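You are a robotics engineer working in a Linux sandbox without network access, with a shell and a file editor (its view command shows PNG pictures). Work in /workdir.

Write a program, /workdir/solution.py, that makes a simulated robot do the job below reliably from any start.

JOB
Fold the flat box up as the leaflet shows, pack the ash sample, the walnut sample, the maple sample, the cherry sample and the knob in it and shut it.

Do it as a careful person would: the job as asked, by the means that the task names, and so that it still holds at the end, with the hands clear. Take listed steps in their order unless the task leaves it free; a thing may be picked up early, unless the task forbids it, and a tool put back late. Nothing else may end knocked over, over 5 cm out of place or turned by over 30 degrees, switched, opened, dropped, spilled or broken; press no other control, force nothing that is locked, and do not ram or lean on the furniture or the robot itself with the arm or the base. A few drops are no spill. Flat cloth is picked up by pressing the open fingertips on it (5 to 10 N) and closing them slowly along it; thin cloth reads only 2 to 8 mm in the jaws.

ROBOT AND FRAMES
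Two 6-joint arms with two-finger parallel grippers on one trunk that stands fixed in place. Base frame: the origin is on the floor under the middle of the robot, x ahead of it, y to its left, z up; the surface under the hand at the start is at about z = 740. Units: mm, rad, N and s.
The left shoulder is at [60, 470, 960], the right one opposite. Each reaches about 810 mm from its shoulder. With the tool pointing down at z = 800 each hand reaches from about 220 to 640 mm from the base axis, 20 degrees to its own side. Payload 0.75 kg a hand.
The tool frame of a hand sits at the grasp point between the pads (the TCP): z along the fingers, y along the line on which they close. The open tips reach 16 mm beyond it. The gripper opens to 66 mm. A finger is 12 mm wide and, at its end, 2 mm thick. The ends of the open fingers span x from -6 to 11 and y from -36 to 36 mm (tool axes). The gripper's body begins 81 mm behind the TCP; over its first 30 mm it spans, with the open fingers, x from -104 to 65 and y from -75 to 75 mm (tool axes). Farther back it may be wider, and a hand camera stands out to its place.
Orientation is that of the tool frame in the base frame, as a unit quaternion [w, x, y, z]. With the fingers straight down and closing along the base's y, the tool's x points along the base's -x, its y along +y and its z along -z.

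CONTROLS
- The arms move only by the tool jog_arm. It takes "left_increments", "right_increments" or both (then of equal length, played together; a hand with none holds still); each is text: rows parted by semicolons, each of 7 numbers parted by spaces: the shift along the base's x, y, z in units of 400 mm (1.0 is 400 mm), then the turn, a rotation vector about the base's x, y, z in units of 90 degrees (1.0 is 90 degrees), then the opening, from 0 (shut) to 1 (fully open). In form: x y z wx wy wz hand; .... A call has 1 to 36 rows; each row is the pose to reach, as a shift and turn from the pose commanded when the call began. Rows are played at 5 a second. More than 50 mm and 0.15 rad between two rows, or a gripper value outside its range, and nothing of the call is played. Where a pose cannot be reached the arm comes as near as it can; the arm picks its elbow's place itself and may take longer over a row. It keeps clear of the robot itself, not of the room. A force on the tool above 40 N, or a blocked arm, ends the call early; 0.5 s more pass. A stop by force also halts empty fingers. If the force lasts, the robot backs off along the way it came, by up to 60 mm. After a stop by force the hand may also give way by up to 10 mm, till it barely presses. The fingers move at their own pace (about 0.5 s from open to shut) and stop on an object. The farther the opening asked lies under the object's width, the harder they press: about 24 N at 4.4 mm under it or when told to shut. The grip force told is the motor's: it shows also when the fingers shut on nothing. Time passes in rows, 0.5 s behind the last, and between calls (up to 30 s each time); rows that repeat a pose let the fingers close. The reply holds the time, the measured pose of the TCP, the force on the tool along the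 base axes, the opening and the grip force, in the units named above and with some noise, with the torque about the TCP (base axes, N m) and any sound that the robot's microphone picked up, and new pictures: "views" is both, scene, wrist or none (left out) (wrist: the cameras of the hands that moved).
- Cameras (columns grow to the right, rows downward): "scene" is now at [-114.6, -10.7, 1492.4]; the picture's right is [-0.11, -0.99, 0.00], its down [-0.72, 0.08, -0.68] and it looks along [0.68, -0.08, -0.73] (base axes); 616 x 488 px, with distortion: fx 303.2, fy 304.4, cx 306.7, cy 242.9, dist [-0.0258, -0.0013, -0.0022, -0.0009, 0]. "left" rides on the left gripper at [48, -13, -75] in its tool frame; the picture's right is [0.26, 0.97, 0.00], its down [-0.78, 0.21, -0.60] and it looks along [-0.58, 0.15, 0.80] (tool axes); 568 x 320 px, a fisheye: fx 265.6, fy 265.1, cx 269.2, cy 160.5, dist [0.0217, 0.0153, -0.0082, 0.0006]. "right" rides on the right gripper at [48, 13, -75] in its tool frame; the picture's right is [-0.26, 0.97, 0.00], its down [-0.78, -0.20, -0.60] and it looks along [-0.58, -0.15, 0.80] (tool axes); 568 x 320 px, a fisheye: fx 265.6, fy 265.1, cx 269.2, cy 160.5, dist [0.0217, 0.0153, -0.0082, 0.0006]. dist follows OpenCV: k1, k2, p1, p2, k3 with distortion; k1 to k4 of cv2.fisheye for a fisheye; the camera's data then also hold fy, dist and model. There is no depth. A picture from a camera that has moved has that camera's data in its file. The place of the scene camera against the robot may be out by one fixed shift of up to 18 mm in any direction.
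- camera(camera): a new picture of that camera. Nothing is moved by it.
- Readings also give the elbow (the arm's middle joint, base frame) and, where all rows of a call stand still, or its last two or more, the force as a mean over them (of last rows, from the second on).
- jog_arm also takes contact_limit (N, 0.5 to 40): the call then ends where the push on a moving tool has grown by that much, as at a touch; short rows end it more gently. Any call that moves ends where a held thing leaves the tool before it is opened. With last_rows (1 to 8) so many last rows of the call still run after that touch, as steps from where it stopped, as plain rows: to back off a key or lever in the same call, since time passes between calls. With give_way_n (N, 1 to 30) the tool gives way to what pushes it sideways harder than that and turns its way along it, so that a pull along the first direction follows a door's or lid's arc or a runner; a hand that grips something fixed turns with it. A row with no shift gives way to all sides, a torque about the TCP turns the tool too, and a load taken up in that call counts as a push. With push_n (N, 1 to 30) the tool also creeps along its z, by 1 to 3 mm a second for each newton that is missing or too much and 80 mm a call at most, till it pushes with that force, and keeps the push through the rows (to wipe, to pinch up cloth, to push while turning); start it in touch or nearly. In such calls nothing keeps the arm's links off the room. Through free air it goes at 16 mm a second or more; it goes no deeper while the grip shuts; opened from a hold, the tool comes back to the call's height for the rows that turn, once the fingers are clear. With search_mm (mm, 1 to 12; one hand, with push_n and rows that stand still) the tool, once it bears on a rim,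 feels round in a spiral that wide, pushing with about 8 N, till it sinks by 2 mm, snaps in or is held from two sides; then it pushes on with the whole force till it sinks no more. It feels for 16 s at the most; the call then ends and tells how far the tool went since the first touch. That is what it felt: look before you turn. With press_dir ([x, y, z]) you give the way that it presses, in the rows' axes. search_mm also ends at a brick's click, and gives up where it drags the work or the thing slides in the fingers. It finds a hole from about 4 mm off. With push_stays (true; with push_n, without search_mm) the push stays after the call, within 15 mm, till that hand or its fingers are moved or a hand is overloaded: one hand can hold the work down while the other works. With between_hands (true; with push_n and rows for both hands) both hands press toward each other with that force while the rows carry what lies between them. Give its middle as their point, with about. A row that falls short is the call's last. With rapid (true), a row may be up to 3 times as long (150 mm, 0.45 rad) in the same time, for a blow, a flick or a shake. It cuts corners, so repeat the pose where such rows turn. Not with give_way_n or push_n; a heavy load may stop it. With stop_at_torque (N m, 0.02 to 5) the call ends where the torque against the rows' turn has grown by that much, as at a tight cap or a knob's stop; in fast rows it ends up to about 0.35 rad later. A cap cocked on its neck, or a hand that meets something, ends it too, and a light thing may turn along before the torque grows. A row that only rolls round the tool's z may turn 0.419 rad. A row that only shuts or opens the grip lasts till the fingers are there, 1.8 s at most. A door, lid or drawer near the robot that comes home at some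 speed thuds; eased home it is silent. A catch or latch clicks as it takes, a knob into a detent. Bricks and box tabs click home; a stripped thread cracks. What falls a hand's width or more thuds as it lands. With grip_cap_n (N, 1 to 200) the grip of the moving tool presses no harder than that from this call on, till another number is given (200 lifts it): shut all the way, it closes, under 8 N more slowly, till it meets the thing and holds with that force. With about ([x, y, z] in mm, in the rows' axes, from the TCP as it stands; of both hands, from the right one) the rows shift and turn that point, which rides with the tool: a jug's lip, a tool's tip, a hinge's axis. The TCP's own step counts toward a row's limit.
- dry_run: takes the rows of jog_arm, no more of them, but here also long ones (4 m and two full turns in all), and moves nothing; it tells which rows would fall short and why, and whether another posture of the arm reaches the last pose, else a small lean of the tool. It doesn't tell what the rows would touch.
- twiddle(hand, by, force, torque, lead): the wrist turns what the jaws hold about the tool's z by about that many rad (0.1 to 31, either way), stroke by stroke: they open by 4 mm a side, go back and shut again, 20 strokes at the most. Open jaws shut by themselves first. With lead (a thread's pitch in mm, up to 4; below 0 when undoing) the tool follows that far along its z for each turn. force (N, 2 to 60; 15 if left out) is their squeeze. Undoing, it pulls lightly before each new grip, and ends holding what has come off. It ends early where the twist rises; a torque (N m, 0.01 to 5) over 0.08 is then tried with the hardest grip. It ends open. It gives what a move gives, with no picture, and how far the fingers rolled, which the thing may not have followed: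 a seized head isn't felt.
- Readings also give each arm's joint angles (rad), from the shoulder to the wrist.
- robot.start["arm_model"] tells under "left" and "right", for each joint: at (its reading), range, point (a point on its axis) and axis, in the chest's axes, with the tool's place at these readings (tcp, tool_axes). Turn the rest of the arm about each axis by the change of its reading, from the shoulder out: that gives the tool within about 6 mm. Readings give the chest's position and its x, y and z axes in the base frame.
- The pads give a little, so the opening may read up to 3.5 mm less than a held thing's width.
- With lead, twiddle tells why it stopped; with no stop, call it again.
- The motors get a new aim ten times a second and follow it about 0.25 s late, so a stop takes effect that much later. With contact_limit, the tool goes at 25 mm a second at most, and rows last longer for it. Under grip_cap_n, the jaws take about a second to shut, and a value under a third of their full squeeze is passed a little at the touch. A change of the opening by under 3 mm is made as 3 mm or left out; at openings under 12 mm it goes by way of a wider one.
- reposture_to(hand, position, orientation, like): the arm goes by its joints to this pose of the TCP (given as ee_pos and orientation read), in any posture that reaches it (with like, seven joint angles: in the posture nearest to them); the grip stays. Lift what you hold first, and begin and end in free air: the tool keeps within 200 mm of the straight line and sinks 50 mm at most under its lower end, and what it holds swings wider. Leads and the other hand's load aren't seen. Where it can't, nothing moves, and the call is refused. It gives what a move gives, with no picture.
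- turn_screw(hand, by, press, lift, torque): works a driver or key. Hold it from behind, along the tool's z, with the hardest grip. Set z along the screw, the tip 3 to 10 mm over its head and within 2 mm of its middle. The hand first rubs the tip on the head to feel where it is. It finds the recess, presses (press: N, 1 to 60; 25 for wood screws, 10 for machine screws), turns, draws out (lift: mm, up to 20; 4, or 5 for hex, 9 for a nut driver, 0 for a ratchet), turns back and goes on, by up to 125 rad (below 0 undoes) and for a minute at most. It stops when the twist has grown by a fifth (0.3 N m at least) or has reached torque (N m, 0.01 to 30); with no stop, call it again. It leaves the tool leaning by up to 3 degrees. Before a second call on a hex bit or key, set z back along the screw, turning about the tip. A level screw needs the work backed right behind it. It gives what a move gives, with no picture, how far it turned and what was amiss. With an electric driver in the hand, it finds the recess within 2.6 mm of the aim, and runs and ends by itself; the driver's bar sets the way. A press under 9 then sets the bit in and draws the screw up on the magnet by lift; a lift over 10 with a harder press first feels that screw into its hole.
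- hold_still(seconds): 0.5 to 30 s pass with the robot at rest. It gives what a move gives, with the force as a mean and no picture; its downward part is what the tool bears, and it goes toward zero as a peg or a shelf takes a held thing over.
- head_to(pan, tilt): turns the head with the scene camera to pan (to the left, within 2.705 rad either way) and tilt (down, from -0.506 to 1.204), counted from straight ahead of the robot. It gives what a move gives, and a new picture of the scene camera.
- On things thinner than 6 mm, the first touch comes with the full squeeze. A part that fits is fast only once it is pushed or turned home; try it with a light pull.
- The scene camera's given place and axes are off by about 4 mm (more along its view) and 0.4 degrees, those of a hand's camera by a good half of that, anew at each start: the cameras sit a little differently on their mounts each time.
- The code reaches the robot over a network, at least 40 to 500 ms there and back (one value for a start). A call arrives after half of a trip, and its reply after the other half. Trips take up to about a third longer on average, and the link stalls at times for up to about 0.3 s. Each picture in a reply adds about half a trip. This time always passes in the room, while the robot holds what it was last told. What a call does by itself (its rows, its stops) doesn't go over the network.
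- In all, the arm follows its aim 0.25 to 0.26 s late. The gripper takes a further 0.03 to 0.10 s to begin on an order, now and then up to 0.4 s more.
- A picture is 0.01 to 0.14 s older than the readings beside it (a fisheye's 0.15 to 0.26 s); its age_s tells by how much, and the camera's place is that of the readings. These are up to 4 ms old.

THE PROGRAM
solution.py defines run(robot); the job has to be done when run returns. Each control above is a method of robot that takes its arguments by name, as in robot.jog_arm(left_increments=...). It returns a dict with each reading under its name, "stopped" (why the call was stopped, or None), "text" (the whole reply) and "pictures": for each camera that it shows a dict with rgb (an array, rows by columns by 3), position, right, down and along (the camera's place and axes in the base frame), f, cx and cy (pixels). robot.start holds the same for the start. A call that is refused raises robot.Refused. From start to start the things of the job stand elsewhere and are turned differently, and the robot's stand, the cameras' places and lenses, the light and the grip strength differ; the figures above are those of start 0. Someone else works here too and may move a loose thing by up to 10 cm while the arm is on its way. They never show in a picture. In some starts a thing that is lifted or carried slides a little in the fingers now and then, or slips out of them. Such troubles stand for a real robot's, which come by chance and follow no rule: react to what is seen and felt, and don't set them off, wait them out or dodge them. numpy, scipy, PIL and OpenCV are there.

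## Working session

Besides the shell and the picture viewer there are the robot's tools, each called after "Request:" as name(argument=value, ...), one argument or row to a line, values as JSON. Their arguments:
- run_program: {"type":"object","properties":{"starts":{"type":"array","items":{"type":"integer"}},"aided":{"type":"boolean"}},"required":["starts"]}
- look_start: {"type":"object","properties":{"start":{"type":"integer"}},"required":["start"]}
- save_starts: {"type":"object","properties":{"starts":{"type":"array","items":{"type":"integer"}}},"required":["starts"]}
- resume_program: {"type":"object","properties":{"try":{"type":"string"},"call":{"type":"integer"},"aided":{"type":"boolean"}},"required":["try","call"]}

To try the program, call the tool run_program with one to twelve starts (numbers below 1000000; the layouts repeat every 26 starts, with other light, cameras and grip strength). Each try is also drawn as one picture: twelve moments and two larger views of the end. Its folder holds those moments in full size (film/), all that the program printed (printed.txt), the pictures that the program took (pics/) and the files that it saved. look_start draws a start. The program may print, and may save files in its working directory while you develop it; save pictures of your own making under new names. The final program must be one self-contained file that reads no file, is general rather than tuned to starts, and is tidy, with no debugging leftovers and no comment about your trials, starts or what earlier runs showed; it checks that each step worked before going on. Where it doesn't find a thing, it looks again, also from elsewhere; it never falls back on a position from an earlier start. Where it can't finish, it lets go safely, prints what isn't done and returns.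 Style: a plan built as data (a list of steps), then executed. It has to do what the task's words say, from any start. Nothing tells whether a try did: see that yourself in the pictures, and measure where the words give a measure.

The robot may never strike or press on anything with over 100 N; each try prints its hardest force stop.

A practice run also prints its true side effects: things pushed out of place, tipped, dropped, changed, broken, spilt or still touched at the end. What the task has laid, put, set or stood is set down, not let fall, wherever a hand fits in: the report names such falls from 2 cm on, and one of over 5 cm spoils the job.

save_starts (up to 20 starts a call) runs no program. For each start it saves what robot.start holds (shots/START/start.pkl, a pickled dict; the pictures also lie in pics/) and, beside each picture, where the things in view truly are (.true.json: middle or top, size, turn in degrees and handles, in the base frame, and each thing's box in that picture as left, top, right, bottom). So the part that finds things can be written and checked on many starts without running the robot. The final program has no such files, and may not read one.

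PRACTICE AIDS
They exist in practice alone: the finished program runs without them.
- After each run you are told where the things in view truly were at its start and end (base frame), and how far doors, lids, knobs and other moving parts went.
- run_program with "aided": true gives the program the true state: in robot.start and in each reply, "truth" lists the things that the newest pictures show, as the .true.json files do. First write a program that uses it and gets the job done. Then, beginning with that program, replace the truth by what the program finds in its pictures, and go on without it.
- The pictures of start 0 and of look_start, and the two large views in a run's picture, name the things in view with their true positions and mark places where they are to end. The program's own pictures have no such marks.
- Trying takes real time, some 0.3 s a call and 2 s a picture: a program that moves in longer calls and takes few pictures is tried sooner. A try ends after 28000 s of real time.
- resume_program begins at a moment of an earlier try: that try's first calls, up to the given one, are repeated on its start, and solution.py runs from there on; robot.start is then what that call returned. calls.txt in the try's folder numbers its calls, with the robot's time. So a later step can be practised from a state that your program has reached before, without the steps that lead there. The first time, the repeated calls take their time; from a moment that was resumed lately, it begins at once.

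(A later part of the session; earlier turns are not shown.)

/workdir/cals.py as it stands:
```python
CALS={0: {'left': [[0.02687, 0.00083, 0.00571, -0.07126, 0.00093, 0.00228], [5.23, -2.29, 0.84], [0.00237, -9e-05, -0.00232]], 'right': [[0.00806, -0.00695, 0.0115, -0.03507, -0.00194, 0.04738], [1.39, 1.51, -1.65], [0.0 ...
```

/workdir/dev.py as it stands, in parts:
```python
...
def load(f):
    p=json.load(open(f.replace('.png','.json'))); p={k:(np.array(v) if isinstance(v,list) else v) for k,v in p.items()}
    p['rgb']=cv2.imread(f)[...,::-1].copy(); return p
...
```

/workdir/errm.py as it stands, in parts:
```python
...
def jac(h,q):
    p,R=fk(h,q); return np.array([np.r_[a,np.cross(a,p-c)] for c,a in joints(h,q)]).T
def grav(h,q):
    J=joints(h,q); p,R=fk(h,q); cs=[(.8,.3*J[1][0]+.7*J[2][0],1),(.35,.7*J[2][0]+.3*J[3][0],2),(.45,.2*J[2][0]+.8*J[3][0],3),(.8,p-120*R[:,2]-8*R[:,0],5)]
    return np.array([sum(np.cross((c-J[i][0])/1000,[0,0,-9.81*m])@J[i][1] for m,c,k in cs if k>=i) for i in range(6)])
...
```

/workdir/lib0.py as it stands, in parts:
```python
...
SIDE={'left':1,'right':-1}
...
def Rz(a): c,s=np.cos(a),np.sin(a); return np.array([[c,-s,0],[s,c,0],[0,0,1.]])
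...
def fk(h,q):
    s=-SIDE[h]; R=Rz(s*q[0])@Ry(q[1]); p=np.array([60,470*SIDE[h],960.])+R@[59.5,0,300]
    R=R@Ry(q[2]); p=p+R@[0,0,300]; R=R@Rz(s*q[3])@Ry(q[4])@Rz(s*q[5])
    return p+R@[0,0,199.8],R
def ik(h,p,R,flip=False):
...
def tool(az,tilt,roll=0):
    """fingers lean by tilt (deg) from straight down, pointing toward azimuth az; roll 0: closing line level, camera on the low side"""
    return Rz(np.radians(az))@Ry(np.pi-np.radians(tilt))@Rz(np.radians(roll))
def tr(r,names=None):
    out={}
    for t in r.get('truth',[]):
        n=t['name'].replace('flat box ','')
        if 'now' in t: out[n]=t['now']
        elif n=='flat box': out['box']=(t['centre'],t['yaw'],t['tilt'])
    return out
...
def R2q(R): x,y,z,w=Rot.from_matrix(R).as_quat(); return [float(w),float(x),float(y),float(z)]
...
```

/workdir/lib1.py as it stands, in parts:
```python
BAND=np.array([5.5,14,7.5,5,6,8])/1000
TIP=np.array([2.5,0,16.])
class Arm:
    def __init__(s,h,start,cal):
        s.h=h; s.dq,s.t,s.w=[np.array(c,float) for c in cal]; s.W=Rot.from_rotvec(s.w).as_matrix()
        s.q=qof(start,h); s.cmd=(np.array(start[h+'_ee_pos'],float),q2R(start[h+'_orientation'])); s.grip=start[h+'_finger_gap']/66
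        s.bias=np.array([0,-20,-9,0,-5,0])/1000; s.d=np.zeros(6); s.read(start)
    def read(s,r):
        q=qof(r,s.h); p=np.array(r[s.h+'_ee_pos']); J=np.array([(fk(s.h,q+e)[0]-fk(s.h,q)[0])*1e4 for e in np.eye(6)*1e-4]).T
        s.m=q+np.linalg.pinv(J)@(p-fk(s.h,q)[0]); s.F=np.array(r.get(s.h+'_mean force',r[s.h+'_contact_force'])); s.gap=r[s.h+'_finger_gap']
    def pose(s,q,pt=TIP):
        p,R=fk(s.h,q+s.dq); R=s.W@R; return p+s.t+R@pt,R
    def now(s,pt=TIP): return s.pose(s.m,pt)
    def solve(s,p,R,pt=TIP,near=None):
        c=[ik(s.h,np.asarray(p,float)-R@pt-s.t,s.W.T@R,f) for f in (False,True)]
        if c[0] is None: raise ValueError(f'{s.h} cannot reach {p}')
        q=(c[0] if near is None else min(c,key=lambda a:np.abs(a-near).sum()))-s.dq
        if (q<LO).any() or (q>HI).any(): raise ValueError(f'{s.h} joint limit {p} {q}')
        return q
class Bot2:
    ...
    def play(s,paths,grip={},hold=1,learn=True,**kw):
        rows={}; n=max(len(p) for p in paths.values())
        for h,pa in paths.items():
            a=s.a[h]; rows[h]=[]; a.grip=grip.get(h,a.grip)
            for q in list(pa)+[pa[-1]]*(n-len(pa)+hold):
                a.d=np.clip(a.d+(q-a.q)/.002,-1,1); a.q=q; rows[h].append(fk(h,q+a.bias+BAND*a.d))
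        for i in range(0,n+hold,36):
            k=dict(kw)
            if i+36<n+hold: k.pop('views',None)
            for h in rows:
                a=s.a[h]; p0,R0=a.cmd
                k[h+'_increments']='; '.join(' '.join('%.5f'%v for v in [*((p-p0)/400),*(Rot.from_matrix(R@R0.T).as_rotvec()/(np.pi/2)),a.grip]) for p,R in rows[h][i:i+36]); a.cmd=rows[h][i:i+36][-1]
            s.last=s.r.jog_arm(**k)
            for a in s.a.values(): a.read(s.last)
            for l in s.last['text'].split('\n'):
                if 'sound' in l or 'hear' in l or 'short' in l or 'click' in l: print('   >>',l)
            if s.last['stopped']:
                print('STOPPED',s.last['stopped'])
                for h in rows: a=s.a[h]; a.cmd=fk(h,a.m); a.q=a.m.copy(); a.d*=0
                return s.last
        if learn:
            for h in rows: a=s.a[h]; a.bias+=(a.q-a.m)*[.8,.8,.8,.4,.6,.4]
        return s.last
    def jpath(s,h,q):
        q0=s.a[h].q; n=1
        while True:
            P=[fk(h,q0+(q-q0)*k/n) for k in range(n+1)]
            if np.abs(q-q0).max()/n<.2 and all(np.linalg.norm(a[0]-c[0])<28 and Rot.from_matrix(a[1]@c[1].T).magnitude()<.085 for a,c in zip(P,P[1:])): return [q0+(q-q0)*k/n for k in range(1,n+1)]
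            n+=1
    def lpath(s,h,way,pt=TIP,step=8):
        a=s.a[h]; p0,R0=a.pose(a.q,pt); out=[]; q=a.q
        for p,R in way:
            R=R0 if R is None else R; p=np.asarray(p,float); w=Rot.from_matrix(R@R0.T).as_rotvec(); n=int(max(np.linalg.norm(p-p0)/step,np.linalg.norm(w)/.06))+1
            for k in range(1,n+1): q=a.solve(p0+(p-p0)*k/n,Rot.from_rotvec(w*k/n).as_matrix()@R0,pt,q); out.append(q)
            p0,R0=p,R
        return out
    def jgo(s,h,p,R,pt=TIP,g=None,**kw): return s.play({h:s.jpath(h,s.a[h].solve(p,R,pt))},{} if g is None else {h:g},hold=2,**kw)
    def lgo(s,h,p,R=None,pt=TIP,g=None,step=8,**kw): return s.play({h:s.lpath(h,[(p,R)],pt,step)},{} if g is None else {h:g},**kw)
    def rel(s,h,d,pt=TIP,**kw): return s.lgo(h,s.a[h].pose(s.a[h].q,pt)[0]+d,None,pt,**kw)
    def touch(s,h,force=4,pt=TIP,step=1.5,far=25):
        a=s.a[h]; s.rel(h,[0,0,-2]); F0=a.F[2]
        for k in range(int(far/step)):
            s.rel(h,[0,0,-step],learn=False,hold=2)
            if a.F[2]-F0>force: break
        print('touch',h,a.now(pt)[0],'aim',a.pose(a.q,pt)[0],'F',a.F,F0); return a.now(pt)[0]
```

View /tmp/a.png

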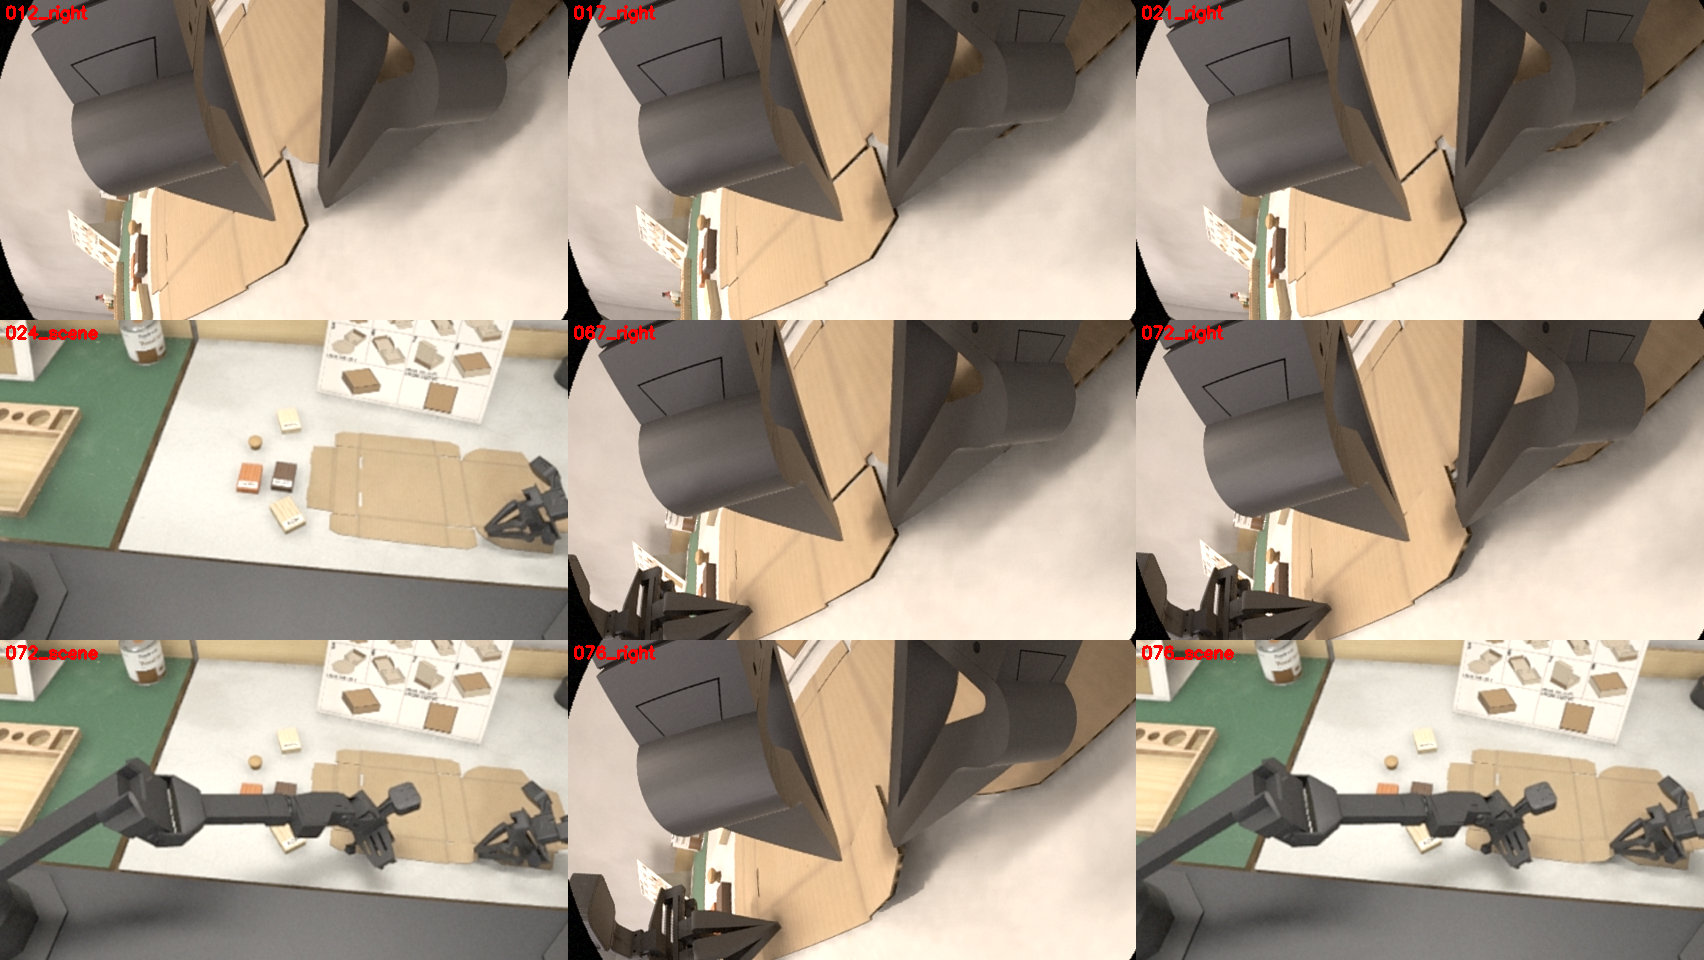

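```bash
cd /workdir; python3 - <<'E'
s=open('lib1.py').read()
s=s.replace("            for a in s.a.values(): a.read(s.last)\n","            for a in s.a.values(): a.read(s.last); LOG.append((a.h,a.q.copy(),a.q+a.bias+BAND*a.d,a.m.copy(),a.F,s.last[a.h+'_ft_torque']))\n").replace("class Arm:","LOG=[]\nclass Arm:")
open('lib1.py','w').write(s)
E
cat > e5.py <<'E'
def run(robot):
    b=Bot2(robot,CALS[21]); r=b.a['right']; l=b.a['left']
    def box():
        nonlocal o,yaw,B
        t=tr(robot.camera(camera='scene'))['box']; o=np.array([*t[0][:2],740.]); yaw=t[1]+180; B=Rz(np.radians(yaw))
    o=yaw=B=None; box(); W=lambda *p:o+B@p
    RL=tool(-70,35,0)
    b.jgo('left',W(-117,40,100),RL,g=0); b.lgo('left',W(-117,40,12),RL,step=20); b.touch('left',9); box()
    R=tool(90+yaw,50,90)
    b.jgo('right',W(-118,-153,100),R,g=0); b.lgo('right',W(-118,-153,10),R,step=20); b.touch('right',3); robot.camera(camera='right')
    def rep(): t=tr(b.last); print((r.now()[0]-o)@B,r.F,l.F,t['box'][0],t.get('right back ear'),t.get('right side'))
    b.lgo('right',W(-118,-142,0),learn=False); rep()
    arc=lambda a,r_:W(-118,-88.3-r_*np.cos(np.radians(a)),1.5+r_*np.sin(np.radians(a)))
    for a in (3,8,15,25,35): b.lgo('right',arc(a,54),learn=False,step=2); rep()
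    b.lgo('right',arc(25,62),learn=False); rep(); b.lgo('right',arc(0,66)+[0,0,5]); rep(); robot.camera(camera='right')
    for top in (45,70,90,110,130,150,170):
        a0=tr(b.last).get('right back ear'); a0=max(a0-15,5)
        b.lgo('right',arc(a0,42),step=4)
        b.play({'right':b.lpath('right',[(arc(a,42),None) for a in np.linspace(a0,top-4,8)],step=4)},learn=False,hold=3,views='wrist' if top in(90,150) else 'none'); print('push',top,end=' '); rep()
        b.play({'right':b.lpath('right',[(arc(a,42),None) for a in np.linspace(top,max(top-80,5),8)],step=4)},hold=3); print('  free',end=' '); rep()
    for k in range(3): b.last=robot.hold_still(seconds=10); rep()
    robot.camera(camera='right')
    pickle.dump(LOG,open('log.pkl','wb'))
E
cat lib0.py lib1.py cals.py e5.py > solution.py
```

```text
(no output)
```

Request:
run_program(
  starts=[21],
  aided=true,
)

```text
start 21: the program crashed; ended at 11 s after 4 calls; force stops 0; side effects: none; picture: runs/008_start21/film.png
truly, at the start (base frame, mm): flat box middle [431.0, -215.0, 741.0], turned -179.0 degrees; ash sample middle [331.0, 35.0, 749.0], turned -56.0 degrees; flat box inside top [432.0, -216.0, 743.0], turned -179.0 degrees; walnut sample middle [426.0, 51.0, 749.0], turned -94.0 degrees; maple sample middle [598.0, 55.0, 749.0], turned -74.0 degrees; cherry sample middle [415.0, 126.0, 749.0], turned -91.0 degrees; knob middle [515.0, 127.0, 754.0], turned -86.0 degrees; flat box right front ear middle [313.0, -98.0, 741.0], turned to -0.0 degrees (shut 90.0, open 0.0); flat box front wall middle [430.0, -97.0, 741.0], turned to -0.0 degrees (shut 90.0, open 0.0); flat box wall top middle [430.0, -68.0, 741.0], turned to -0.0 degrees (shut 90.0, open 0.0); flat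 box right side middle [314.0, -216.0, 741.0], turned to 0.0 degrees (shut 90.0, open 0.0); flat box inner wall middle [429.0, -40.0, 741.0], turned to -0.0 degrees (shut 90.0, open 0.0); flat box left front ear middle [547.0, -96.0, 741.0], turned to -0.0 degrees (shut 90.0, open 0.0); flat box right back ear middle [316.0, -333.0, 741.0], turned to 0.0 degrees (shut 90.0, open 0.0); flat box left side middle [549.0, -213.0, 741.0], turned to 0.0 degrees (shut 90.0, open 0.0); flat box back wall middle [433.0, -332.0, 741.0], turned to -0.0 degrees (shut 90.0, open 0.0)
truly, at the end (base frame, mm): flat box middle [431.0, -215.0, 741.0], turned -179.0 degrees; ash sample middle [331.0, 35.0, 749.0], turned -56.0 degrees; flat box inside top [432.0, -216.0, 743.0], turned -179.0 degrees; walnut sample middle [426.0, 51.0, 749.0], turned -94.0 degrees; cherry sample middle [415.0, 126.0, 749.0], turned -91.0 degrees; knob middle [515.0, 127.0, 754.0], turned -86.0 degrees; flat box front wall middle [430.0, -97.0, 741.0], turned to -0.0 degrees (shut 90.0, open 0.0); flat box wall top middle [430.0, -68.0, 741.0], turned to -0.0 degrees (shut 90.0, open 0.0); flat box right front ear middle [313.0, -98.0, 741.0], turned to -0.0 degrees (shut 90.0, open 0.0); flat box inner wall middle [429.0, -40.0, 741.0], turned to -0.0 degrees (shut 90.0, open 0.0); flat box right side middle [314.0, -216.0, 741.0], turned to 0.0 degrees (shut 90.0, open 0.0); flat box left side middle [549.0, -213.0, 741.0], turned to 0.0 degrees (shut 90.0, open 0.0); flat box back wall middle [433.0, -332.0, 741.0], turned to -0.0 degrees (shut 90.0, open 0.0); flat box right back ear middle [316.0, -333.0, 741.0], turned to 0.0 degrees (shut 90.0, open 0.0); flat box left back ear middle [550.0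, -330.0, 741.0], turned to 0.0 degrees (shut 90.0, open 0.0); flat box lid middle [434.0, -444.0, 741.0], turned to 0.0 degrees (shut 90.0, open 0.0)
truly, parts that move: flat box right front ear turns from 90 (shut) to 0 (open) degrees: -0 at the start, -0 to -0 on the way, -0 at the end; flat box front wall turns from 90 (shut) to 0 (open) degrees: -0 at the start, -0 to -0 on the way, -0 at the end; flat box wall top turns from 90 (shut) to 0 (open) degrees: -0 at the start, -0 to -0 on the way, -0 at the end; flat box right side turns from 90 (shut) to 0 (open) degrees: 0 at the start, 0 to 0 on the way, 0 at the end; flat box inner wall turns from 90 (shut) to 0 (open) degrees: -0 at the start, -0 to -0 on the way, -0 at the end; flat box left front ear turns from 90 (shut) to 0 (open) degrees: -0 at the start, -0 to -0 on the way, -0 at the end; flat box right back ear turns from 90 (shut) to 0 (open) degrees: 0 at the start, 0 to 0 on the way, 0 at the end; flat box left side turns from 90 (shut) to 0 (open) degrees: 0 at the start, 0 to 0 on the way, 0 at the end
   >> left hand out of reach, approached as far as the arm can: row 10 (row 10: the arm would meet the other arm; short by 17.0 mm and 0.017 rad)
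Traceback (most recent call last):
  File "solution.py", line 191, in run
    b.jgo('left',W(-117,40,100),RL,g=0); b.lgo('left',W(-117,40,12),RL,step=20); b.touch('left',9); box()
                                         ~~~~~^^^^^^^^^^^^^^^^^^^^^^^^^^^^^^^^^
  File "solution.py", line 175, in lgo
    def lgo(s,h,p,R=None,pt=TIP,g=None,step=8,**kw): return s.play({h:s.lpath(h,[(p,R)],pt,step)},{} if g is None else {h:g},**kw)
                                                            ~~~~~~^^^^^^^^^^^^^^^^^^^^^^^^^^^^^^^^^^^^^^^^^^^^^^^^^^^^^^^^^^^^^^^^
  File "solution.py", line 150, in play
    s.last=s.r.jog_arm(**k)
           ~~~~~~~~~~~^^^^^
Refused: row 1 steps farther than a row can; nothing moved
```

```bash
cd /workdir; sed -i "s/^    RL=tool(-70,35,0)/    b.jgo('right',(380,-450,900),tool(0,0)); RL=tool(-70,35,0)/" e5.py; cat lib0.py lib1.py cals.py e5.py > solution.py
```

```text
(no output)
```

Request:
run_program(
  starts=[21],
  aided=true,
)

```text
start 21: the program ran to its end; ended at 192 s after 65 calls; force stops 0; side effects: sample box right side is still touched; picture: runs/009_start21/film.png
truly, at the start (base frame, mm): flat box middle [431.0, -215.0, 741.0], turned -179.0 degrees; ash sample middle [331.0, 35.0, 749.0], turned -56.0 degrees; flat box inside top [432.0, -216.0, 743.0], turned -179.0 degrees; walnut sample middle [426.0, 51.0, 749.0], turned -94.0 degrees; maple sample middle [598.0, 55.0, 749.0], turned -74.0 degrees; cherry sample middle [415.0, 126.0, 749.0], turned -91.0 degrees; knob middle [515.0, 127.0, 754.0], turned -86.0 degrees; flat box right front ear middle [313.0, -98.0, 741.0], turned to -0.0 degrees (shut 90.0, open 0.0); flat box front wall middle [430.0, -97.0, 741.0], turned to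 -0.0 degrees (shut 90.0, open 0.0); flat box wall top middle [430.0, -68.0, 741.0], turned to -0.0 degrees (shut 90.0, open 0.0); flat box right side middle [314.0, -216.0, 741.0], turned to 0.0 degrees (shut 90.0, open 0.0); flat box inner wall middle [429.0, -40.0, 741.0], turned to -0.0 degrees (shut 90.0, open 0.0); flat box left front ear middle [547.0, -96.0, 741.0], turned to -0.0 degrees (shut 90.0, open 0.0); flat box right back ear middle [316.0, -333.0, 741.0], turned to 0.0 degrees (shut 90.0, open 0.0); flat box left side middle [549.0, -213.0, 741.0], turned to 0.0 degrees (shut 90.0, open 0.0); flat box back wall middle [433.0, -332.0, 741.0], turned to -0.0 degrees (shut 90.0, open 0.0)
truly, at the end (base frame, mm): flat box middle [435.0, -221.0, 742.0], turned -179.0 degrees; ash sample middle [331.0, 35.0, 749.0], turned -56.0 degrees; walnut sample middle [426.0, 51.0, 749.0], turned -94.0 degrees; maple sample middle [598.0, 55.0, 749.0], turned -74.0 degrees; cherry sample middle [415.0, 126.0, 749.0], turned -91.0 degrees; knob middle [515.0, 127.0, 754.0], turned -86.0 degrees; flat box right side middle [317.0, -223.0, 741.0], turned to -0.0 degrees (shut 90.0, open 0.0); flat box right back ear middle [320.0, -340.0, 742.0], turned to 0.2 degrees (shut 90.0, open 0.0); flat box right front ear middle [316.0, -105.0, 742.0], turned to 0.0 degrees (shut 90.0, open 0.0); flat box back wall middle [437.0, -338.0, 742.0], turned to -0.0 degrees (shut 90.0, open 0.0); flat box front wall middle [433.0, -104.0, 742.0], turned to 0.0 degrees (shut 90.0, open 0.0); flat box right lid wing middle [332.0, -455.0, 741.0], turned to 0.0 degrees (shut 90.0, open 0.0); flat box wall top middle [432.0, -75.0, 742.0], turned to -0.0 degrees (shut 90.0, open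 0.0); flat box inner wall middle [432.0, -46.0, 742.0], turned to 0.0 degrees (shut 90.0, open 0.0); flat box lid middle [438.0, -450.0, 741.0], turned to 0.0 degrees (shut 90.0, open 0.0); flat box left back ear middle [554.0, -336.0, 742.0], turned to 0.0 degrees (shut 90.0, open 0.0)
truly, parts that move: flat box right front ear turns from 90 (shut) to 0 (open) degrees: -0 at the start, -0 to -0 on the way, 0 at the end; flat box front wall turns from 90 (shut) to 0 (open) degrees: -0 at the start, -0 to -0 on the way, 0 at the end; flat box wall top turns from 90 (shut) to 0 (open) degrees: -0 at the start, -0 to -0 on the way, -0 at the end; flat box right side turns from 90 (shut) to 0 (open) degrees: 0 at the start, 0 to 0 on the way, -0 at the end; flat box inner wall turns from 90 (shut) to 0 (open) degrees: -0 at the start, -0 to -0 on the way, 0 at the end; flat box left front ear turns from 90 (shut) to 0 (open) degrees: -0 at the start, -0 to -0 on the way, -0 at the end; flat box right back ear turns from 90 (shut) to 0 (open) degrees: 0 at the start, 0 to 0.2 on the way, 0.2 at the end; flat box left side turns from 90 (shut) to 0 (open) degrees: 0 at the start, 0 to 0 on the way, -0 at the end
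left [ 317.  -185.3  746.9] aim [ 313.3 -177.   729. ] F [-4.5  8.5 10.8] 1.7
touch right [ 318.6 -375.6  741.3] aim [ 318.7 -375.   740.5] F [-2.7 -0.8  6.9] 2.0
[-113.5 -153.     0.2] [ -2.4 -11.4  16.1] [-4.1  7.8 10.4] [434.0, -220.0, 742.0] 0.0 -0.0
[-119.3 -141.1    7.4] [ 2.4 -0.7 -3.6] [-4.1  8.8 11. ] [434.0, -221.0, 742.0] 0.2 -0.0
[-118.9 -141.1   11.2] [ 1.2 -0.3 -4.3] [-3.9  7.6 11.3] [434.0, -221.0, 742.0] 0.2 -0.0
[-118.8 -139.4   19.2] [ 1.4 -0.4 -3. ] [-4.2  7.5 10.7] [434.0, -221.0, 742.0] 0.2 -0.0
[-118.8 -136.4   28.1] [ 1.9 -0.8 -3.4] [-3.6  6.6 10.2] [434.0, -221.0, 742.0] 0.2 -0.0
[-118.2 -131.2   35.8] [ 2.  -1.4 -2.9] [-4.1  6.4 10.5] [434.0, -221.0, 742.0] 0.2 -0.0
[-119.7 -142.2   28.8] [-1.7  0.8  1.6] [-3.8  7.  10.1] [434.0, -221.0, 742.0] 0.2 -0.0
[-119.  -153.7    5.2] [-1.5  0.6  2.5] [-3.9  7.5  9.7] [434.0, -221.0, 742.0] 0.2 -0.0
push 45 [-115.6 -120.2   34. ] [ 1.6 -0.4 -3.2] [-3.4  6.4 10.3] [434.0, -221.0, 742.0] 0.2 -0.0
  free [-116.5 -129.9    6.5] [-2.   0.3  2.2] [-3.4  6.8 10.2] [434.0, -221.0, 742.0] 0.2 -0.0
push 70 [-116.3 -105.1   43.3] [ 1.8 -1.  -2.8] [-3.1  6.3  9.7] [434.0, -221.0, 742.0] 0.2 -0.0
  free [-118.6 -130.1    5.4] [-1.9  0.7  2.3] [-3.7  6.5  9.8] [434.0, -221.0, 742.0] 0.2 -0.0
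push 90 [-116.6  -91.8   45.9] [ 2.2 -0.7 -2.8] [-3.4  6.6  9.8] [434.0, -221.0, 742.0] 0.2 -0.0
  free [-117.5 -128.9    9.6] [-1.5  0.4  2.5] [-3.2  6.3 10.1] [434.0, -221.0, 742.0] 0.2 -0.0
push 110 [-119.1  -77.3   41.7] [-0.  -0.   1.7] [-3.1  6.3  9.9] [434.0, -221.0, 742.0] 0.2 -0.0
  free [-119.  -124.4   22.3] [-1.4  0.7  1.8] [-3.4  6.2  9.5] [434.0, -221.0, 742.0] 0.2 -0.0
push 130 [-119.   -64.    34.8] [-1.9 -0.8  2.4] [-3.4  6.   9.9] [434.0, -221.0, 742.0] 0.2 -0.0
  free [-120.1 -115.5   34.1] [-1.9  0.8  1.6] [-3.   6.2  9.6] [435.0, -221.0, 742.0] 0.2 -0.0
push 150 [-118.   -53.6   24.3] [-1.5 -0.9  1.9] [-3.3  5.9  9.4] [435.0, -221.0, 742.0] 0.2 -0.0
  free [-120.6 -101.1   41.7] [-1.8  0.9  1.4] [-3.1  5.8  9.6] [435.0, -221.0, 742.0] 0.2 -0.0
push 170 [-116.6  -47.6   10.1] [-1.7 -1.   2.4] [-3.   5.8  9.8] [435.0, -221.0, 742.0] 0.2 -0.0
  free [-116.9  -87.    47.5] [ 2.2  0.7 -3.2] [-3.   6.   9.6] [435.0, -221.0, 742.0] 0.2 -0.0
[-116.9  -87.    47.5] [ 2.2  0.7 -3.2] [-3.   6.   9.6] [435.0, -221.0, 742.0] 0.2 -0.0
[-116.9  -87.    47.5] [ 2.2  0.7 -3.2] [-3.   6.   9.6] [435.0, -221.0, 742.0] 0.2 -0.0
[-116.9  -87.    47.5] [ 2.2  0.7 -3.2] [-3.   6.   9.6] [435.0, -221.0, 742.0] 0.2 -0.0
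```

```bash
cd /workdir; cat $(ls -d runs/* | tail -1)/printed.txt | cut -c1-200
```

```text
touch left [ 317.  -185.3  746.9] aim [ 313.3 -177.   729. ] F [-4.5  8.5 10.8] 1.7
touch right [ 318.6 -375.6  741.3] aim [ 318.7 -375.   740.5] F [-2.7 -0.8  6.9] 2.0
[-113.5 -153.     0.2] [ -2.4 -11.4  16.1] [-4.1  7.8 10.4] [434.0, -220.0, 742.0] 0.0 -0.0
[-119.3 -141.1    7.4] [ 2.4 -0.7 -3.6] [-4.1  8.8 11. ] [434.0, -221.0, 742.0] 0.2 -0.0
[-118.9 -141.1   11.2] [ 1.2 -0.3 -4.3] [-3.9  7.6 11.3] [434.0, -221.0, 742.0] 0.2 -0.0
[-118.8 -139.4   19.2] [ 1.4 -0.4 -3. ] [-4.2  7.5 10.7] [434.0, -221.0, 742.0] 0.2 -0.0
[-118.8 -136.4   28.1] [ 1.9 -0.8 -3.4] [-3.6  6.6 10.2] [434.0, -221.0, 742.0] 0.2 -0.0
[-118.2 -131.2   35.8] [ 2.  -1.4 -2.9] [-4.1  6.4 10.5] [434.0, -221.0, 742.0] 0.2 -0.0
[-119.7 -142.2   28.8] [-1.7  0.8  1.6] [-3.8  7.  10.1] [434.0, -221.0, 742.0] 0.2 -0.0
[-119.  -153.7    5.2] [-1.5  0.6  2.5] [-3.9  7.5  9.7] [434.0, -221.0, 742.0] 0.2 -0.0
push 45 [-115.6 -120.2   34. ] [ 1.6 -0.4 -3.2] [-3.4  6.4 10.3] [434.0, -221.0, 742.0] 0.2 -0.0
  free [-116.5 -129.9    6.5] [-2.   0.3  2.2] [-3.4  6.8 10.2] [434.0, -221.0, 742.0] 0.2 -0.0
push 70 [-116.3 -105.1   43.3] [ 1.8 -1.  -2.8] [-3.1  6.3  9.7] [434.0, -221.0, 742.0] 0.2 -0.0
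  free [-118.6 -130.1    5.4] [-1.9  0.7  2.3] [-3.7  6.5  9.8] [434.0, -221.0, 742.0] 0.2 -0.0
push 90 [-116.6  -91.8   45.9] [ 2.2 -0.7 -2.8] [-3.4  6.6  9.8] [434.0, -221.0, 742.0] 0.2 -0.0
  free [-117.5 -128.9    9.6] [-1.5  0.4  2.5] [-3.2  6.3 10.1] [434.0, -221.0, 742.0] 0.2 -0.0
push 110 [-119.1  -77.3   41.7] [-0.  -0.   1.7] [-3.1  6.3  9.9] [434.0, -221.0, 742.0] 0.2 -0.0
  free [-119.  -124.4   22.3] [-1.4  0.7  1.8] [-3.4  6.2  9.5] [434.0, -221.0, 742.0] 0.2 -0.0
push 130 [-119.   -64.    34.8] [-1.9 -0.8  2.4] [-3.4  6.   9.9] [434.0, -221.0, 742.0] 0.2 -0.0
  free [-120.1 -115.5   34.1] [-1.9  0.8  1.6] [-3.   6.2  9.6] [435.0, -221.0, 742.0] 0.2 -0.0
push 150 [-118.   -53.6   24.3] [-1.5 -0.9  1.9] [-3.3  5.9  9.4] [435.0, -221.0, 742.0] 0.2 -0.0
  free [-120.6 -101.1   41.7] [-1.8  0.9  1.4] [-3.1  5.8  9.6] [435.0, -221.0, 742.0] 0.2 -0.0
push 170 [-116.6  -47.6   10.1] [-1.7 -1.   2.4] [-3.   5.8  9.8] [435.0, -221.0, 742.0] 0.2 -0.0
  free [-116.9  -87.    47.5] [ 2.2  0.7 -3.2] [-3.   6.   9.6] [435.0, -221.0, 742.0] 0.2 -0.0
[-116.9  -87.    47.5] [ 2.2  0.7 -3.2] [-3.   6.   9.6] [435.0, -221.0, 742.0] 0.2 -0.0
[-116.9  -87.    47.5] [ 2.2  0.7 -3.2] [-3.   6.   9.6] [435.0, -221.0, 742.0] 0.2 -0.0
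[-116.9  -87.    47.5] [ 2.2  0.7 -3.2] [-3.   6.   9.6] [435.0, -221.0, 742.0] 0.2 -0.0
```

```bash
cd /workdir; cat > stf.py <<'E'
from errm import *
import sys
L=pickle.load(open(sys.argv[1],'rb'))
for h in SIDE:
    A=[l for l in L if l[0]==h][2:]
    tau=np.array([jac(h,l[3]).T@np.r_[np.array(l[5]),l[4]/1000] for l in A]); e=np.array([l[2]-l[3] for l in A])*1000
    for j in range(6):
        c=np.polyfit(e[:,j],tau[:,j],1); print(h,j,'k %.1f'%(-c[0]*1000),'zero at %.1f'%(-c[1]/c[0]),'e range',e[:,j].min().round(),e[:,j].max().round(),'res %.2f'%(tau[:,j]-np.polyval(c,e[:,j])).std())
    for k in range(0,len(A),5): print(e[k].round(),tau[k])
E
python3 stf.py runs/009_start21/log.pkl
```

```text
left 0 k -24.7 zero at -24.7 e range -11.0 -5.0 res 0.26
left 1 k 317.1 zero at 15.0 e range 7.0 33.0 res 0.46
left 2 k 183.8 zero at -48.8 e range -59.0 -36.0 res 0.68
left 3 k 11.5 zero at 39.7 e range 27.0 41.0 res 0.05
left 4 k 74.0 zero at 28.2 e range 9.0 27.0 res 0.22
left 5 k 3.9 zero at -28.2 e range -35.0 -25.0 res 0.03
[ -5.   7. -36.  27.   9. -25.] [-0.15  0.56  1.64 -0.05  1.22 -0.  ]
[-11.  15. -50.  41.  25. -33.] [ 0.2  -0.03  1.23 -0.    0.92 -0.02]
[ -9.  24. -47.  32.  19. -34.] [ 0.29 -2.38  0.1   0.04  0.8  -0.02]
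[ -9.  32. -43.  32.  25. -35.] [ 0.48 -5.1  -1.63  0.11  0.15  0.03]
[ -9.  33. -41.  30.  26. -35.] [ 0.24 -5.77 -1.89  0.08  0.14  0.04]
[ -9.  32. -39.  30.  26. -35.] [ 0.6  -5.41 -1.67  0.13  0.21  0.03]
[ -9.  32. -39.  30.  26. -35.] [ 1.03 -5.72 -2.05  0.17  0.01 -0.02]
[ -9.  32. -39.  30.  26. -35.] [ 0.42 -5.51 -1.92  0.1   0.02  0.02]
[ -9.  31. -39.  30.  26. -35.] [ 0.47 -5.25 -1.78  0.08  0.08 -0.  ]
[ -9.  32. -40.  30.  27. -35.] [ 0.67 -5.3  -1.9   0.16 -0.01  0.03]
[ -8.  32. -40.  30.  27. -35.] [ 0.5  -5.3  -1.96  0.16 -0.06  0.06]
right 0 k 48.4 zero at 12.2 e range 1.0 53.0 res 0.28
right 1 k 21.0 zero at 16.6 e range 2.0 33.0 res 0.59
right 2 k 56.2 zero at -12.8 e range -28.0 9.0 res 0.29
right 3 k 4.3 zero at -11.9 e range -36.0 7.0 res 0.11
right 4 k 107.7 zero at -20.7 e range -29.0 -15.0 res 0.44
right 5 k -0.1 zero at -286.5 e range -19.0 26.0 res 0.05
[ 16.  33.   9. -36. -17.  26.] [ 0.18 -0.02 -1.15  0.13 -0.68  0.03]
[ 16.  33.   9. -36. -17.  26.] [ 0.15 -0.06 -1.14  0.05 -0.66  0.03]
[ 16.  33.   9. -36. -17.  26.] [ 0.14 -0.02 -1.08  0.13 -0.65  0.04]
[ 16.  33.   9. -36. -17.  26.] [ 0.08  0.03 -1.09  0.04 -0.69  0.05]
[  7.  22. -15.   5. -25. -12.] [ 0.04 -0.18  0.16 -0.04  0.23  0.01]
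[ 53.  30.  -6.   3. -16. -10.] [-3.01 -4.24 -0.8  -0.31 -0.66  0.17]
[ 16.   2.  -4.  -4. -23.   1.] [-0.56  0.26 -0.81  0.08 -0.79 -0.04]
[  5.  23. -21.   3. -21.  -2.] [ 0.32 -0.04  0.87 -0.22  0.56  0.04]
[ 19.   4.  -9.  -1. -22.   8.] [-0.41  0.36 -0.68  0.07 -0.62 -0.06]
[  3.  22. -16.   6. -24. -16.] [ 0.14 -0.38  0.58 -0.1   0.59  0.03]
[  2.  22. -21.  -4. -19.  -8.] [ 0.42 -0.03  0.68 -0.09  0.47  0.06]
```

```bash
cd /workdir; python3 - <<'E'
s=open('lib1.py').read()
s=s.replace("    def jpath(s,h,q):","""    def home(s):
        for h in SIDE:
            a=s.a[h]; q=ik(h,np.array([330,330.*SIDE[h],1050]),tool(0,0)); p,R=fk(h,q)
            s.last=s.r.reposture_to(hand=h,position=[float(v) for v in p],orientation=R2q(R),like=[float(v) for v in np.insert(q,2,0)])
            a.cmd=(p,R); a.q=q-a.bias
        for a in s.a.values(): a.read(s.last); print('home',s.last[a.h+'_ee_pos'])
    def jpath(s,h,q):""")
open('lib1.py','w').write(s)
E
cat > e6.py <<'E'
def run(robot):
    b=Bot2(robot,CALS[21]); b.home(); rng=np.random.default_rng(1); free=[]
    for k in range(24):
        paths={}
        for h in SIDE:
            while True:
                p=np.array([rng.uniform(300,600),SIDE[h]*rng.uniform(170,450),rng.uniform(900,1000)]); q=ik(h,p,tool(rng.uniform(-70,70),rng.uniform(-15,50),rng.uniform(-90,90)))
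                if q is not None and q[4]>.3 and q[2]>.3 and abs(q[3])<1.3 and abs(q[5])<2 and q[4]<2: break
            d=rng.choice([-1,1],6); pa=b.jpath(h,q-d*.06); paths[h]=pa+[q-d*.03,q-d*.01,q]
        b.play(paths,hold=2,learn=False); free+=[(*l,b.a[l[0]].d.copy()) for l in LOG[-2:]]
    b.home(); out=[]
    for h,p,R in (('right',(620,-560,0),tool(0,15,70)),('left',(330,280,0),tool(-30,15,60))):
        p=np.array(p,float)+[0,0,740]
        b.jgo(h,p+[0,0,120],R,g=0); b.lgo(h,p+[0,0,10],step=20); n=len(LOG); b.touch(h,12)
        for j,s in enumerate([.03,.015,.02,.06,.04,.06]):
            q0=b.a[h].q.copy()
            for f in (.5,1,0,-.5,0): b.play({h:[q0+np.eye(6)[j]*s*f]},learn=False,hold=2)
        out+=[l for l in LOG[n:] if l[0]==h]; b.rel(h,[0,0,150],step=20)
    pickle.dump(out,open('log.pkl','wb')); pickle.dump(free,open('free.pkl','wb'))
E
cat lib0.py lib1.py cals.py e6.py > solution.py
```

```text
(no output)
```

Request:
run_program(
  starts=[21,3],
  aided=true,
)

```text
start 21: the program crashed; ended at 52 s after 12 calls; force stops 0; side effects: none; picture: runs/010_start21/film.png
truly, at the start (base frame, mm): flat box middle [431.0, -215.0, 741.0], turned -179.0 degrees; ash sample middle [331.0, 35.0, 749.0], turned -56.0 degrees; flat box inside top [432.0, -216.0, 743.0], turned -179.0 degrees; walnut sample middle [426.0, 51.0, 749.0], turned -94.0 degrees; maple sample middle [598.0, 55.0, 749.0], turned -74.0 degrees; cherry sample middle [415.0, 126.0, 749.0], turned -91.0 degrees; knob middle [515.0, 127.0, 754.0], turned -86.0 degrees; flat box right front ear middle [313.0, -98.0, 741.0], turned to -0.0 degrees (shut 90.0, open 0.0); flat box front wall middle [430.0, -97.0, 741.0], turned to -0.0 degrees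 (shut 90.0, open 0.0); flat box wall top middle [430.0, -68.0, 741.0], turned to -0.0 degrees (shut 90.0, open 0.0); flat box right side middle [314.0, -216.0, 741.0], turned to 0.0 degrees (shut 90.0, open 0.0); flat box inner wall middle [429.0, -40.0, 741.0], turned to -0.0 degrees (shut 90.0, open 0.0); flat box left front ear middle [547.0, -96.0, 741.0], turned to -0.0 degrees (shut 90.0, open 0.0); flat box right back ear middle [316.0, -333.0, 741.0], turned to 0.0 degrees (shut 90.0, open 0.0); flat box left side middle [549.0, -213.0, 741.0], turned to 0.0 degrees (shut 90.0, open 0.0); flat box back wall middle [433.0, -332.0, 741.0], turned to -0.0 degrees (shut 90.0, open 0.0)
truly, at the end (base frame, mm): flat box middle [431.0, -215.0, 741.0], turned -179.0 degrees; ash sample middle [331.0, 35.0, 749.0], turned -56.0 degrees; flat box inside top [432.0, -216.0, 743.0], turned -179.0 degrees; walnut sample middle [426.0, 51.0, 749.0], turned -94.0 degrees; maple sample middle [598.0, 55.0, 749.0], turned -74.0 degrees; cherry sample middle [415.0, 126.0, 749.0], turned -91.0 degrees; knob middle [515.0, 127.0, 754.0], turned -86.0 degrees; flat box left back ear middle [550.0, -330.0, 741.0], turned to 0.0 degrees (shut 90.0, open 0.0); flat box back wall middle [433.0, -332.0, 741.0], turned to -0.0 degrees (shut 90.0, open 0.0); flat box left side middle [549.0, -213.0, 741.0], turned to 0.0 degrees (shut 90.0, open 0.0); flat box left lid wing middle [541.0, -446.0, 741.0], turned to 0.0 degrees (shut 90.0, open 0.0); flat box lid middle [434.0, -444.0, 741.0], turned to 0.0 degrees (shut 90.0, open 0.0); leaflet middle [770.0, -233.0, 873.0], turned -101.0 degrees; flat box right back ear middle [316.0, -333.0, 741.0], turned to 0.0 degrees (shut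 90.0, open 0.0); flat box left front ear middle [547.0, -96.0, 741.0], turned to -0.0 degrees (shut 90.0, open 0.0); flat box right side middle [314.0, -216.0, 741.0], turned to 0.0 degrees (shut 90.0, open 0.0)
truly, parts that move: flat box right front ear turns from 90 (shut) to 0 (open) degrees: -0 at the start, -0 to -0 on the way, -0 at the end; flat box front wall turns from 90 (shut) to 0 (open) degrees: -0 at the start, -0 to -0 on the way, -0 at the end; flat box wall top turns from 90 (shut) to 0 (open) degrees: -0 at the start, -0 to -0 on the way, -0 at the end; flat box right side turns from 90 (shut) to 0 (open) degrees: 0 at the start, 0 to 0 on the way, 0 at the end; flat box inner wall turns from 90 (shut) to 0 (open) degrees: -0 at the start, -0 to -0 on the way, -0 at the end; flat box left front ear turns from 90 (shut) to 0 (open) degrees: -0 at the start, -0 to -0 on the way, -0 at the end; flat box right back ear turns from 90 (shut) to 0 (open) degrees: 0 at the start, 0 to 0 on the way, 0 at the end; flat box left side turns from 90 (shut) to 0 (open) degrees: 0 at the start, 0 to 0 on the way, 0 at the end
home [331.0, 330.3, 1043.5]
home [330.3, -327.7, 1044.1]
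Traceback (most recent call last):
  File "solution.py", line 199, in run
    b.play(paths,hold=2,learn=False); free+=[(*l,b.a[l[0]].d.copy()) for l in LOG[-2:]]
    ~~~~~~^^^^^^^^^^^^^^^^^^^^^^^^^^
  File "solution.py", line 150, in play
    s.last=s.r.jog_arm(**k)
           ~~~~~~~~~~~^^^^^
Refused: row 25 steps farther than a row can; nothing moved

start 3: the program crashed; ended at 52 s after 12 calls; force stops 0; side effects: none; picture: runs/010_start3/film.png
truly, at the start (base frame, mm): flat box middle [401.0, -197.0, 741.0], turned 171.0 degrees; ash sample middle [341.0, 65.0, 749.0], turned -78.0 degrees; flat box inside top [401.0, -198.0, 743.0], turned 171.0 degrees; walnut sample middle [474.0, 66.0, 749.0], turned -88.0 degrees; maple sample middle [572.0, 39.0, 749.0], turned -123.0 degrees; cherry sample middle [439.0, 189.0, 749.0], turned -123.0 degrees; knob middle [536.0, 127.0, 754.0], turned -94.0 degrees; flat box right front ear middle [304.0, -62.0, 741.0], turned to -0.0 degrees (shut 90.0, open 0.0); flat box right side middle [286.0, -178.0, 741.0], turned to 0.0 degrees (shut 90.0, open 0.0); flat box front wall middle [420.0, -81.0, 741.0], turned to -0.0 degrees (shut 90.0, open 0.0); flat box wall top middle [424.0, -52.0, 741.0], turned to -0.0 degrees (shut 90.0, open 0.0); flat box inner wall middle [429.0, -24.0, 741.0], turned to -0.0 degrees (shut 90.0, open 0.0); flat box right back ear middle [267.0, -293.0, 741.0], turned to 0.0 degrees (shut 90.0, open 0.0); flat box back wall middle [383.0, -312.0, 741.0], turned to -0.0 degrees (shut 90.0, open 0.0); flat box left front ear middle [535.0, -99.0, 741.0], turned to -0.0 degrees (shut 90.0, open 0.0); flat box left side middle [517.0, -215.0, 741.0], turned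 to 0.0 degrees (shut 90.0, open 0.0)
truly, at the end (base frame, mm): flat box middle [401.0, -197.0, 741.0], turned 171.0 degrees; ash sample middle [341.0, 65.0, 749.0], turned -78.0 degrees; flat box inside top [401.0, -198.0, 743.0], turned 171.0 degrees; walnut sample middle [474.0, 66.0, 749.0], turned -88.0 degrees; maple sample middle [572.0, 39.0, 749.0], turned -123.0 degrees; cherry sample middle [439.0, 189.0, 749.0], turned -123.0 degrees; knob middle [536.0, 127.0, 754.0], turned -94.0 degrees; flat box left back ear middle [498.0, -330.0, 741.0], turned to 0.0 degrees (shut 90.0, open 0.0); flat box left side middle [517.0, -215.0, 741.0], turned to 0.0 degrees (shut 90.0, open 0.0); flat box left lid wing middle [470.0, -443.0, 741.0], turned to 0.0 degrees (shut 90.0, open 0.0); flat box back wall middle [383.0, -312.0, 741.0], turned to -0.0 degrees (shut 90.0, open 0.0); flat box lid middle [365.0, -423.0, 741.0], turned to 0.0 degrees (shut 90.0, open 0.0); flat box left front ear middle [535.0, -99.0, 741.0], turned to -0.0 degrees (shut 90.0, open 0.0); flat box front wall middle [420.0, -81.0, 741.0], turned to -0.0 degrees (shut 90.0, open 0.0); flat box right back ear middle [267.0, -293.0, 741.0], turned to 0.0 degrees (shut 90.0, open 0.0); leaflet middle [776.0, -120.0, 873.0], turned -84.0 degrees
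truly, parts that move: flat box right front ear turns from 90 (shut) to 0 (open) degrees: -0 at the start, -0 to -0 on the way, -0 at the end; flat box right side turns from 90 (shut) to 0 (open) degrees: 0 at the start, 0 to 0 on the way, 0 at the end; flat box front wall turns from 90 (shut) to 0 (open) degrees: -0 at the start, -0 to -0 on the way, -0 at the end; flat box wall top turns from 90 (shut) to 0 (open) degrees: -0 at the start, -0 to -0 on the way, -0 at the end; flat box inner wall turns from 90 (shut) to 0 (open) degrees: -0 at the start, -0 to -0 on the way, -0 at the end; flat box right back ear turns from 90 (shut) to 0 (open) degrees: 0 at the start, 0 to 0 on the way, 0 at the end; flat box back wall turns from 90 (shut) to 0 (open) degrees: -0 at the start, -0 to -0 on the way, -0 at the end; flat box left front ear turns from 90 (shut) to 0 (open) degrees: -0 at the start, -0 to -0 on the way, -0 at the end
home [330.6, 328.7, 1043.8]
home [331.3, -328.2, 1043.3]
Traceback (most recent call last):
  File "solution.py", line 199, in run
    b.play(paths,hold=2,learn=False); free+=[(*l,b.a[l[0]].d.copy()) for l in LOG[-2:]]
    ~~~~~~^^^^^^^^^^^^^^^^^^^^^^^^^^
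  File "solution.py", line 150, in play
    s.last=s.r.jog_arm(**k)
           ~~~~~~~~~~~^^^^^
Refused: row 25 steps farther than a row can; nothing moved
```

```bash
cd /workdir; cat > fr.py <<'E'
from errm import *
import glob
for d in sorted(glob.glob('runs/*'))[-2:]:
    L=pickle.load(open(d+'/free.pkl','rb'))
    for h in SIDE:
        A=[l for l in L if l[0]==h]; e=np.array([l[2]-l[3] for l in A])*1000; D=np.array([l[6] for l in A]); G=np.array([grav(h,l[3]) for l in A]); line=h[0]; l2=' tau'
        tau=np.array([jac(h,l[3]).T@np.r_[np.array(l[5]),l[4]/1000] for l in A])
        for j in range(6):
            M=np.c_[D[:,j],G[:,j],np.ones(len(D))]; c=np.linalg.lstsq(M,e[:,j],rcond=1e-2)[0]; line+=' | %4.1f %5.1f %5.1f s%.1f'%(*c,(e[:,j]-M@c).std())
            c=np.linalg.lstsq(M,tau[:,j],rcond=1e-2)[0]; l2+=' | %4.2f %5.2f %5.2f s%.2f'%(*c,(tau[:,j]-M@c).std())
        print(line); print(l2)
    L=pickle.load(open(d+'/log.pkl','rb'))
    for h in SIDE:
        A=[l for l in L if l[0]==h]; tau=np.array([jac(h,l[3]).T@np.r_[np.array(l[5]),l[4]/1000] for l in A]); e=np.array([l[2]-l[3] for l in A])*1000; line=h[0]+' k'
        for j in range(6):
            c=np.polyfit(e[:,j],tau[:,j],1); line+=' | %.0f z%.0f r%.0f s%.2f'%(-c[0]*1000,-c[1]/c[0],np.ptp(e[:,j]),(tau[:,j]-np.polyval(c,e[:,j])).std())
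        print(line)
E
python3 fr.py
```

```text
Traceback (most recent call last):
  File "/workdir/fr.py", line 4, in <module>
    L=pickle.load(open(d+'/free.pkl','rb'))
                  ~~~~^^^^^^^^^^^^^^^^^^^^
FileNotFoundError: [Errno 2] No such file or directory: 'runs/010_start21/free.pkl'
```

```bash
cd /workdir; python3 - <<'E'
s=open('lib1.py').read()
old=s[s.index("        rows={}; n=max"):s.index("        for i in range(0,n+hold,36):")]
new="""        n=max(len(p) for p in paths.values()); C={}
        for h,pa in paths.items():
            a=s.a[h]; C[h]=[]; a.grip=grip.get(h,a.grip)
            for q in list(pa)+[pa[-1]]*(n-len(pa)+hold):
                a.d=np.clip(a.d+(q-a.q)/.002,-1,1); a.q=q; C[h].append(fk(h,q+a.bias+BAND*a.d))
        rows={h:[s.a[h].cmd] for h in C}
        for k in range(n+hold):
            D={h:(rows[h][-1],C[h][k][0]-rows[h][-1][0],Rot.from_matrix(C[h][k][1]@rows[h][-1][1].T).as_rotvec()) for h in C}
            m=int(max(max(np.linalg.norm(d[1])/48,np.linalg.norm(d[2])/.145) for d in D.values()))+1
            for h,((p,R),dp,w) in D.items(): rows[h]+=[(p+dp*j/m,Rot.from_rotvec(w*j/m).as_matrix()@R) for j in range(1,m+1)]
        rows={h:r[1:] for h,r in rows.items()}; n=len(rows[h])-hold
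"""
s=s.replace(old,new).replace("<28 and","<40 and").replace("<.085 for","<.125 for")
open('lib1.py','w').write(s)
E
cat lib0.py lib1.py cals.py e6.py > solution.py
```

```text
(no output)
```

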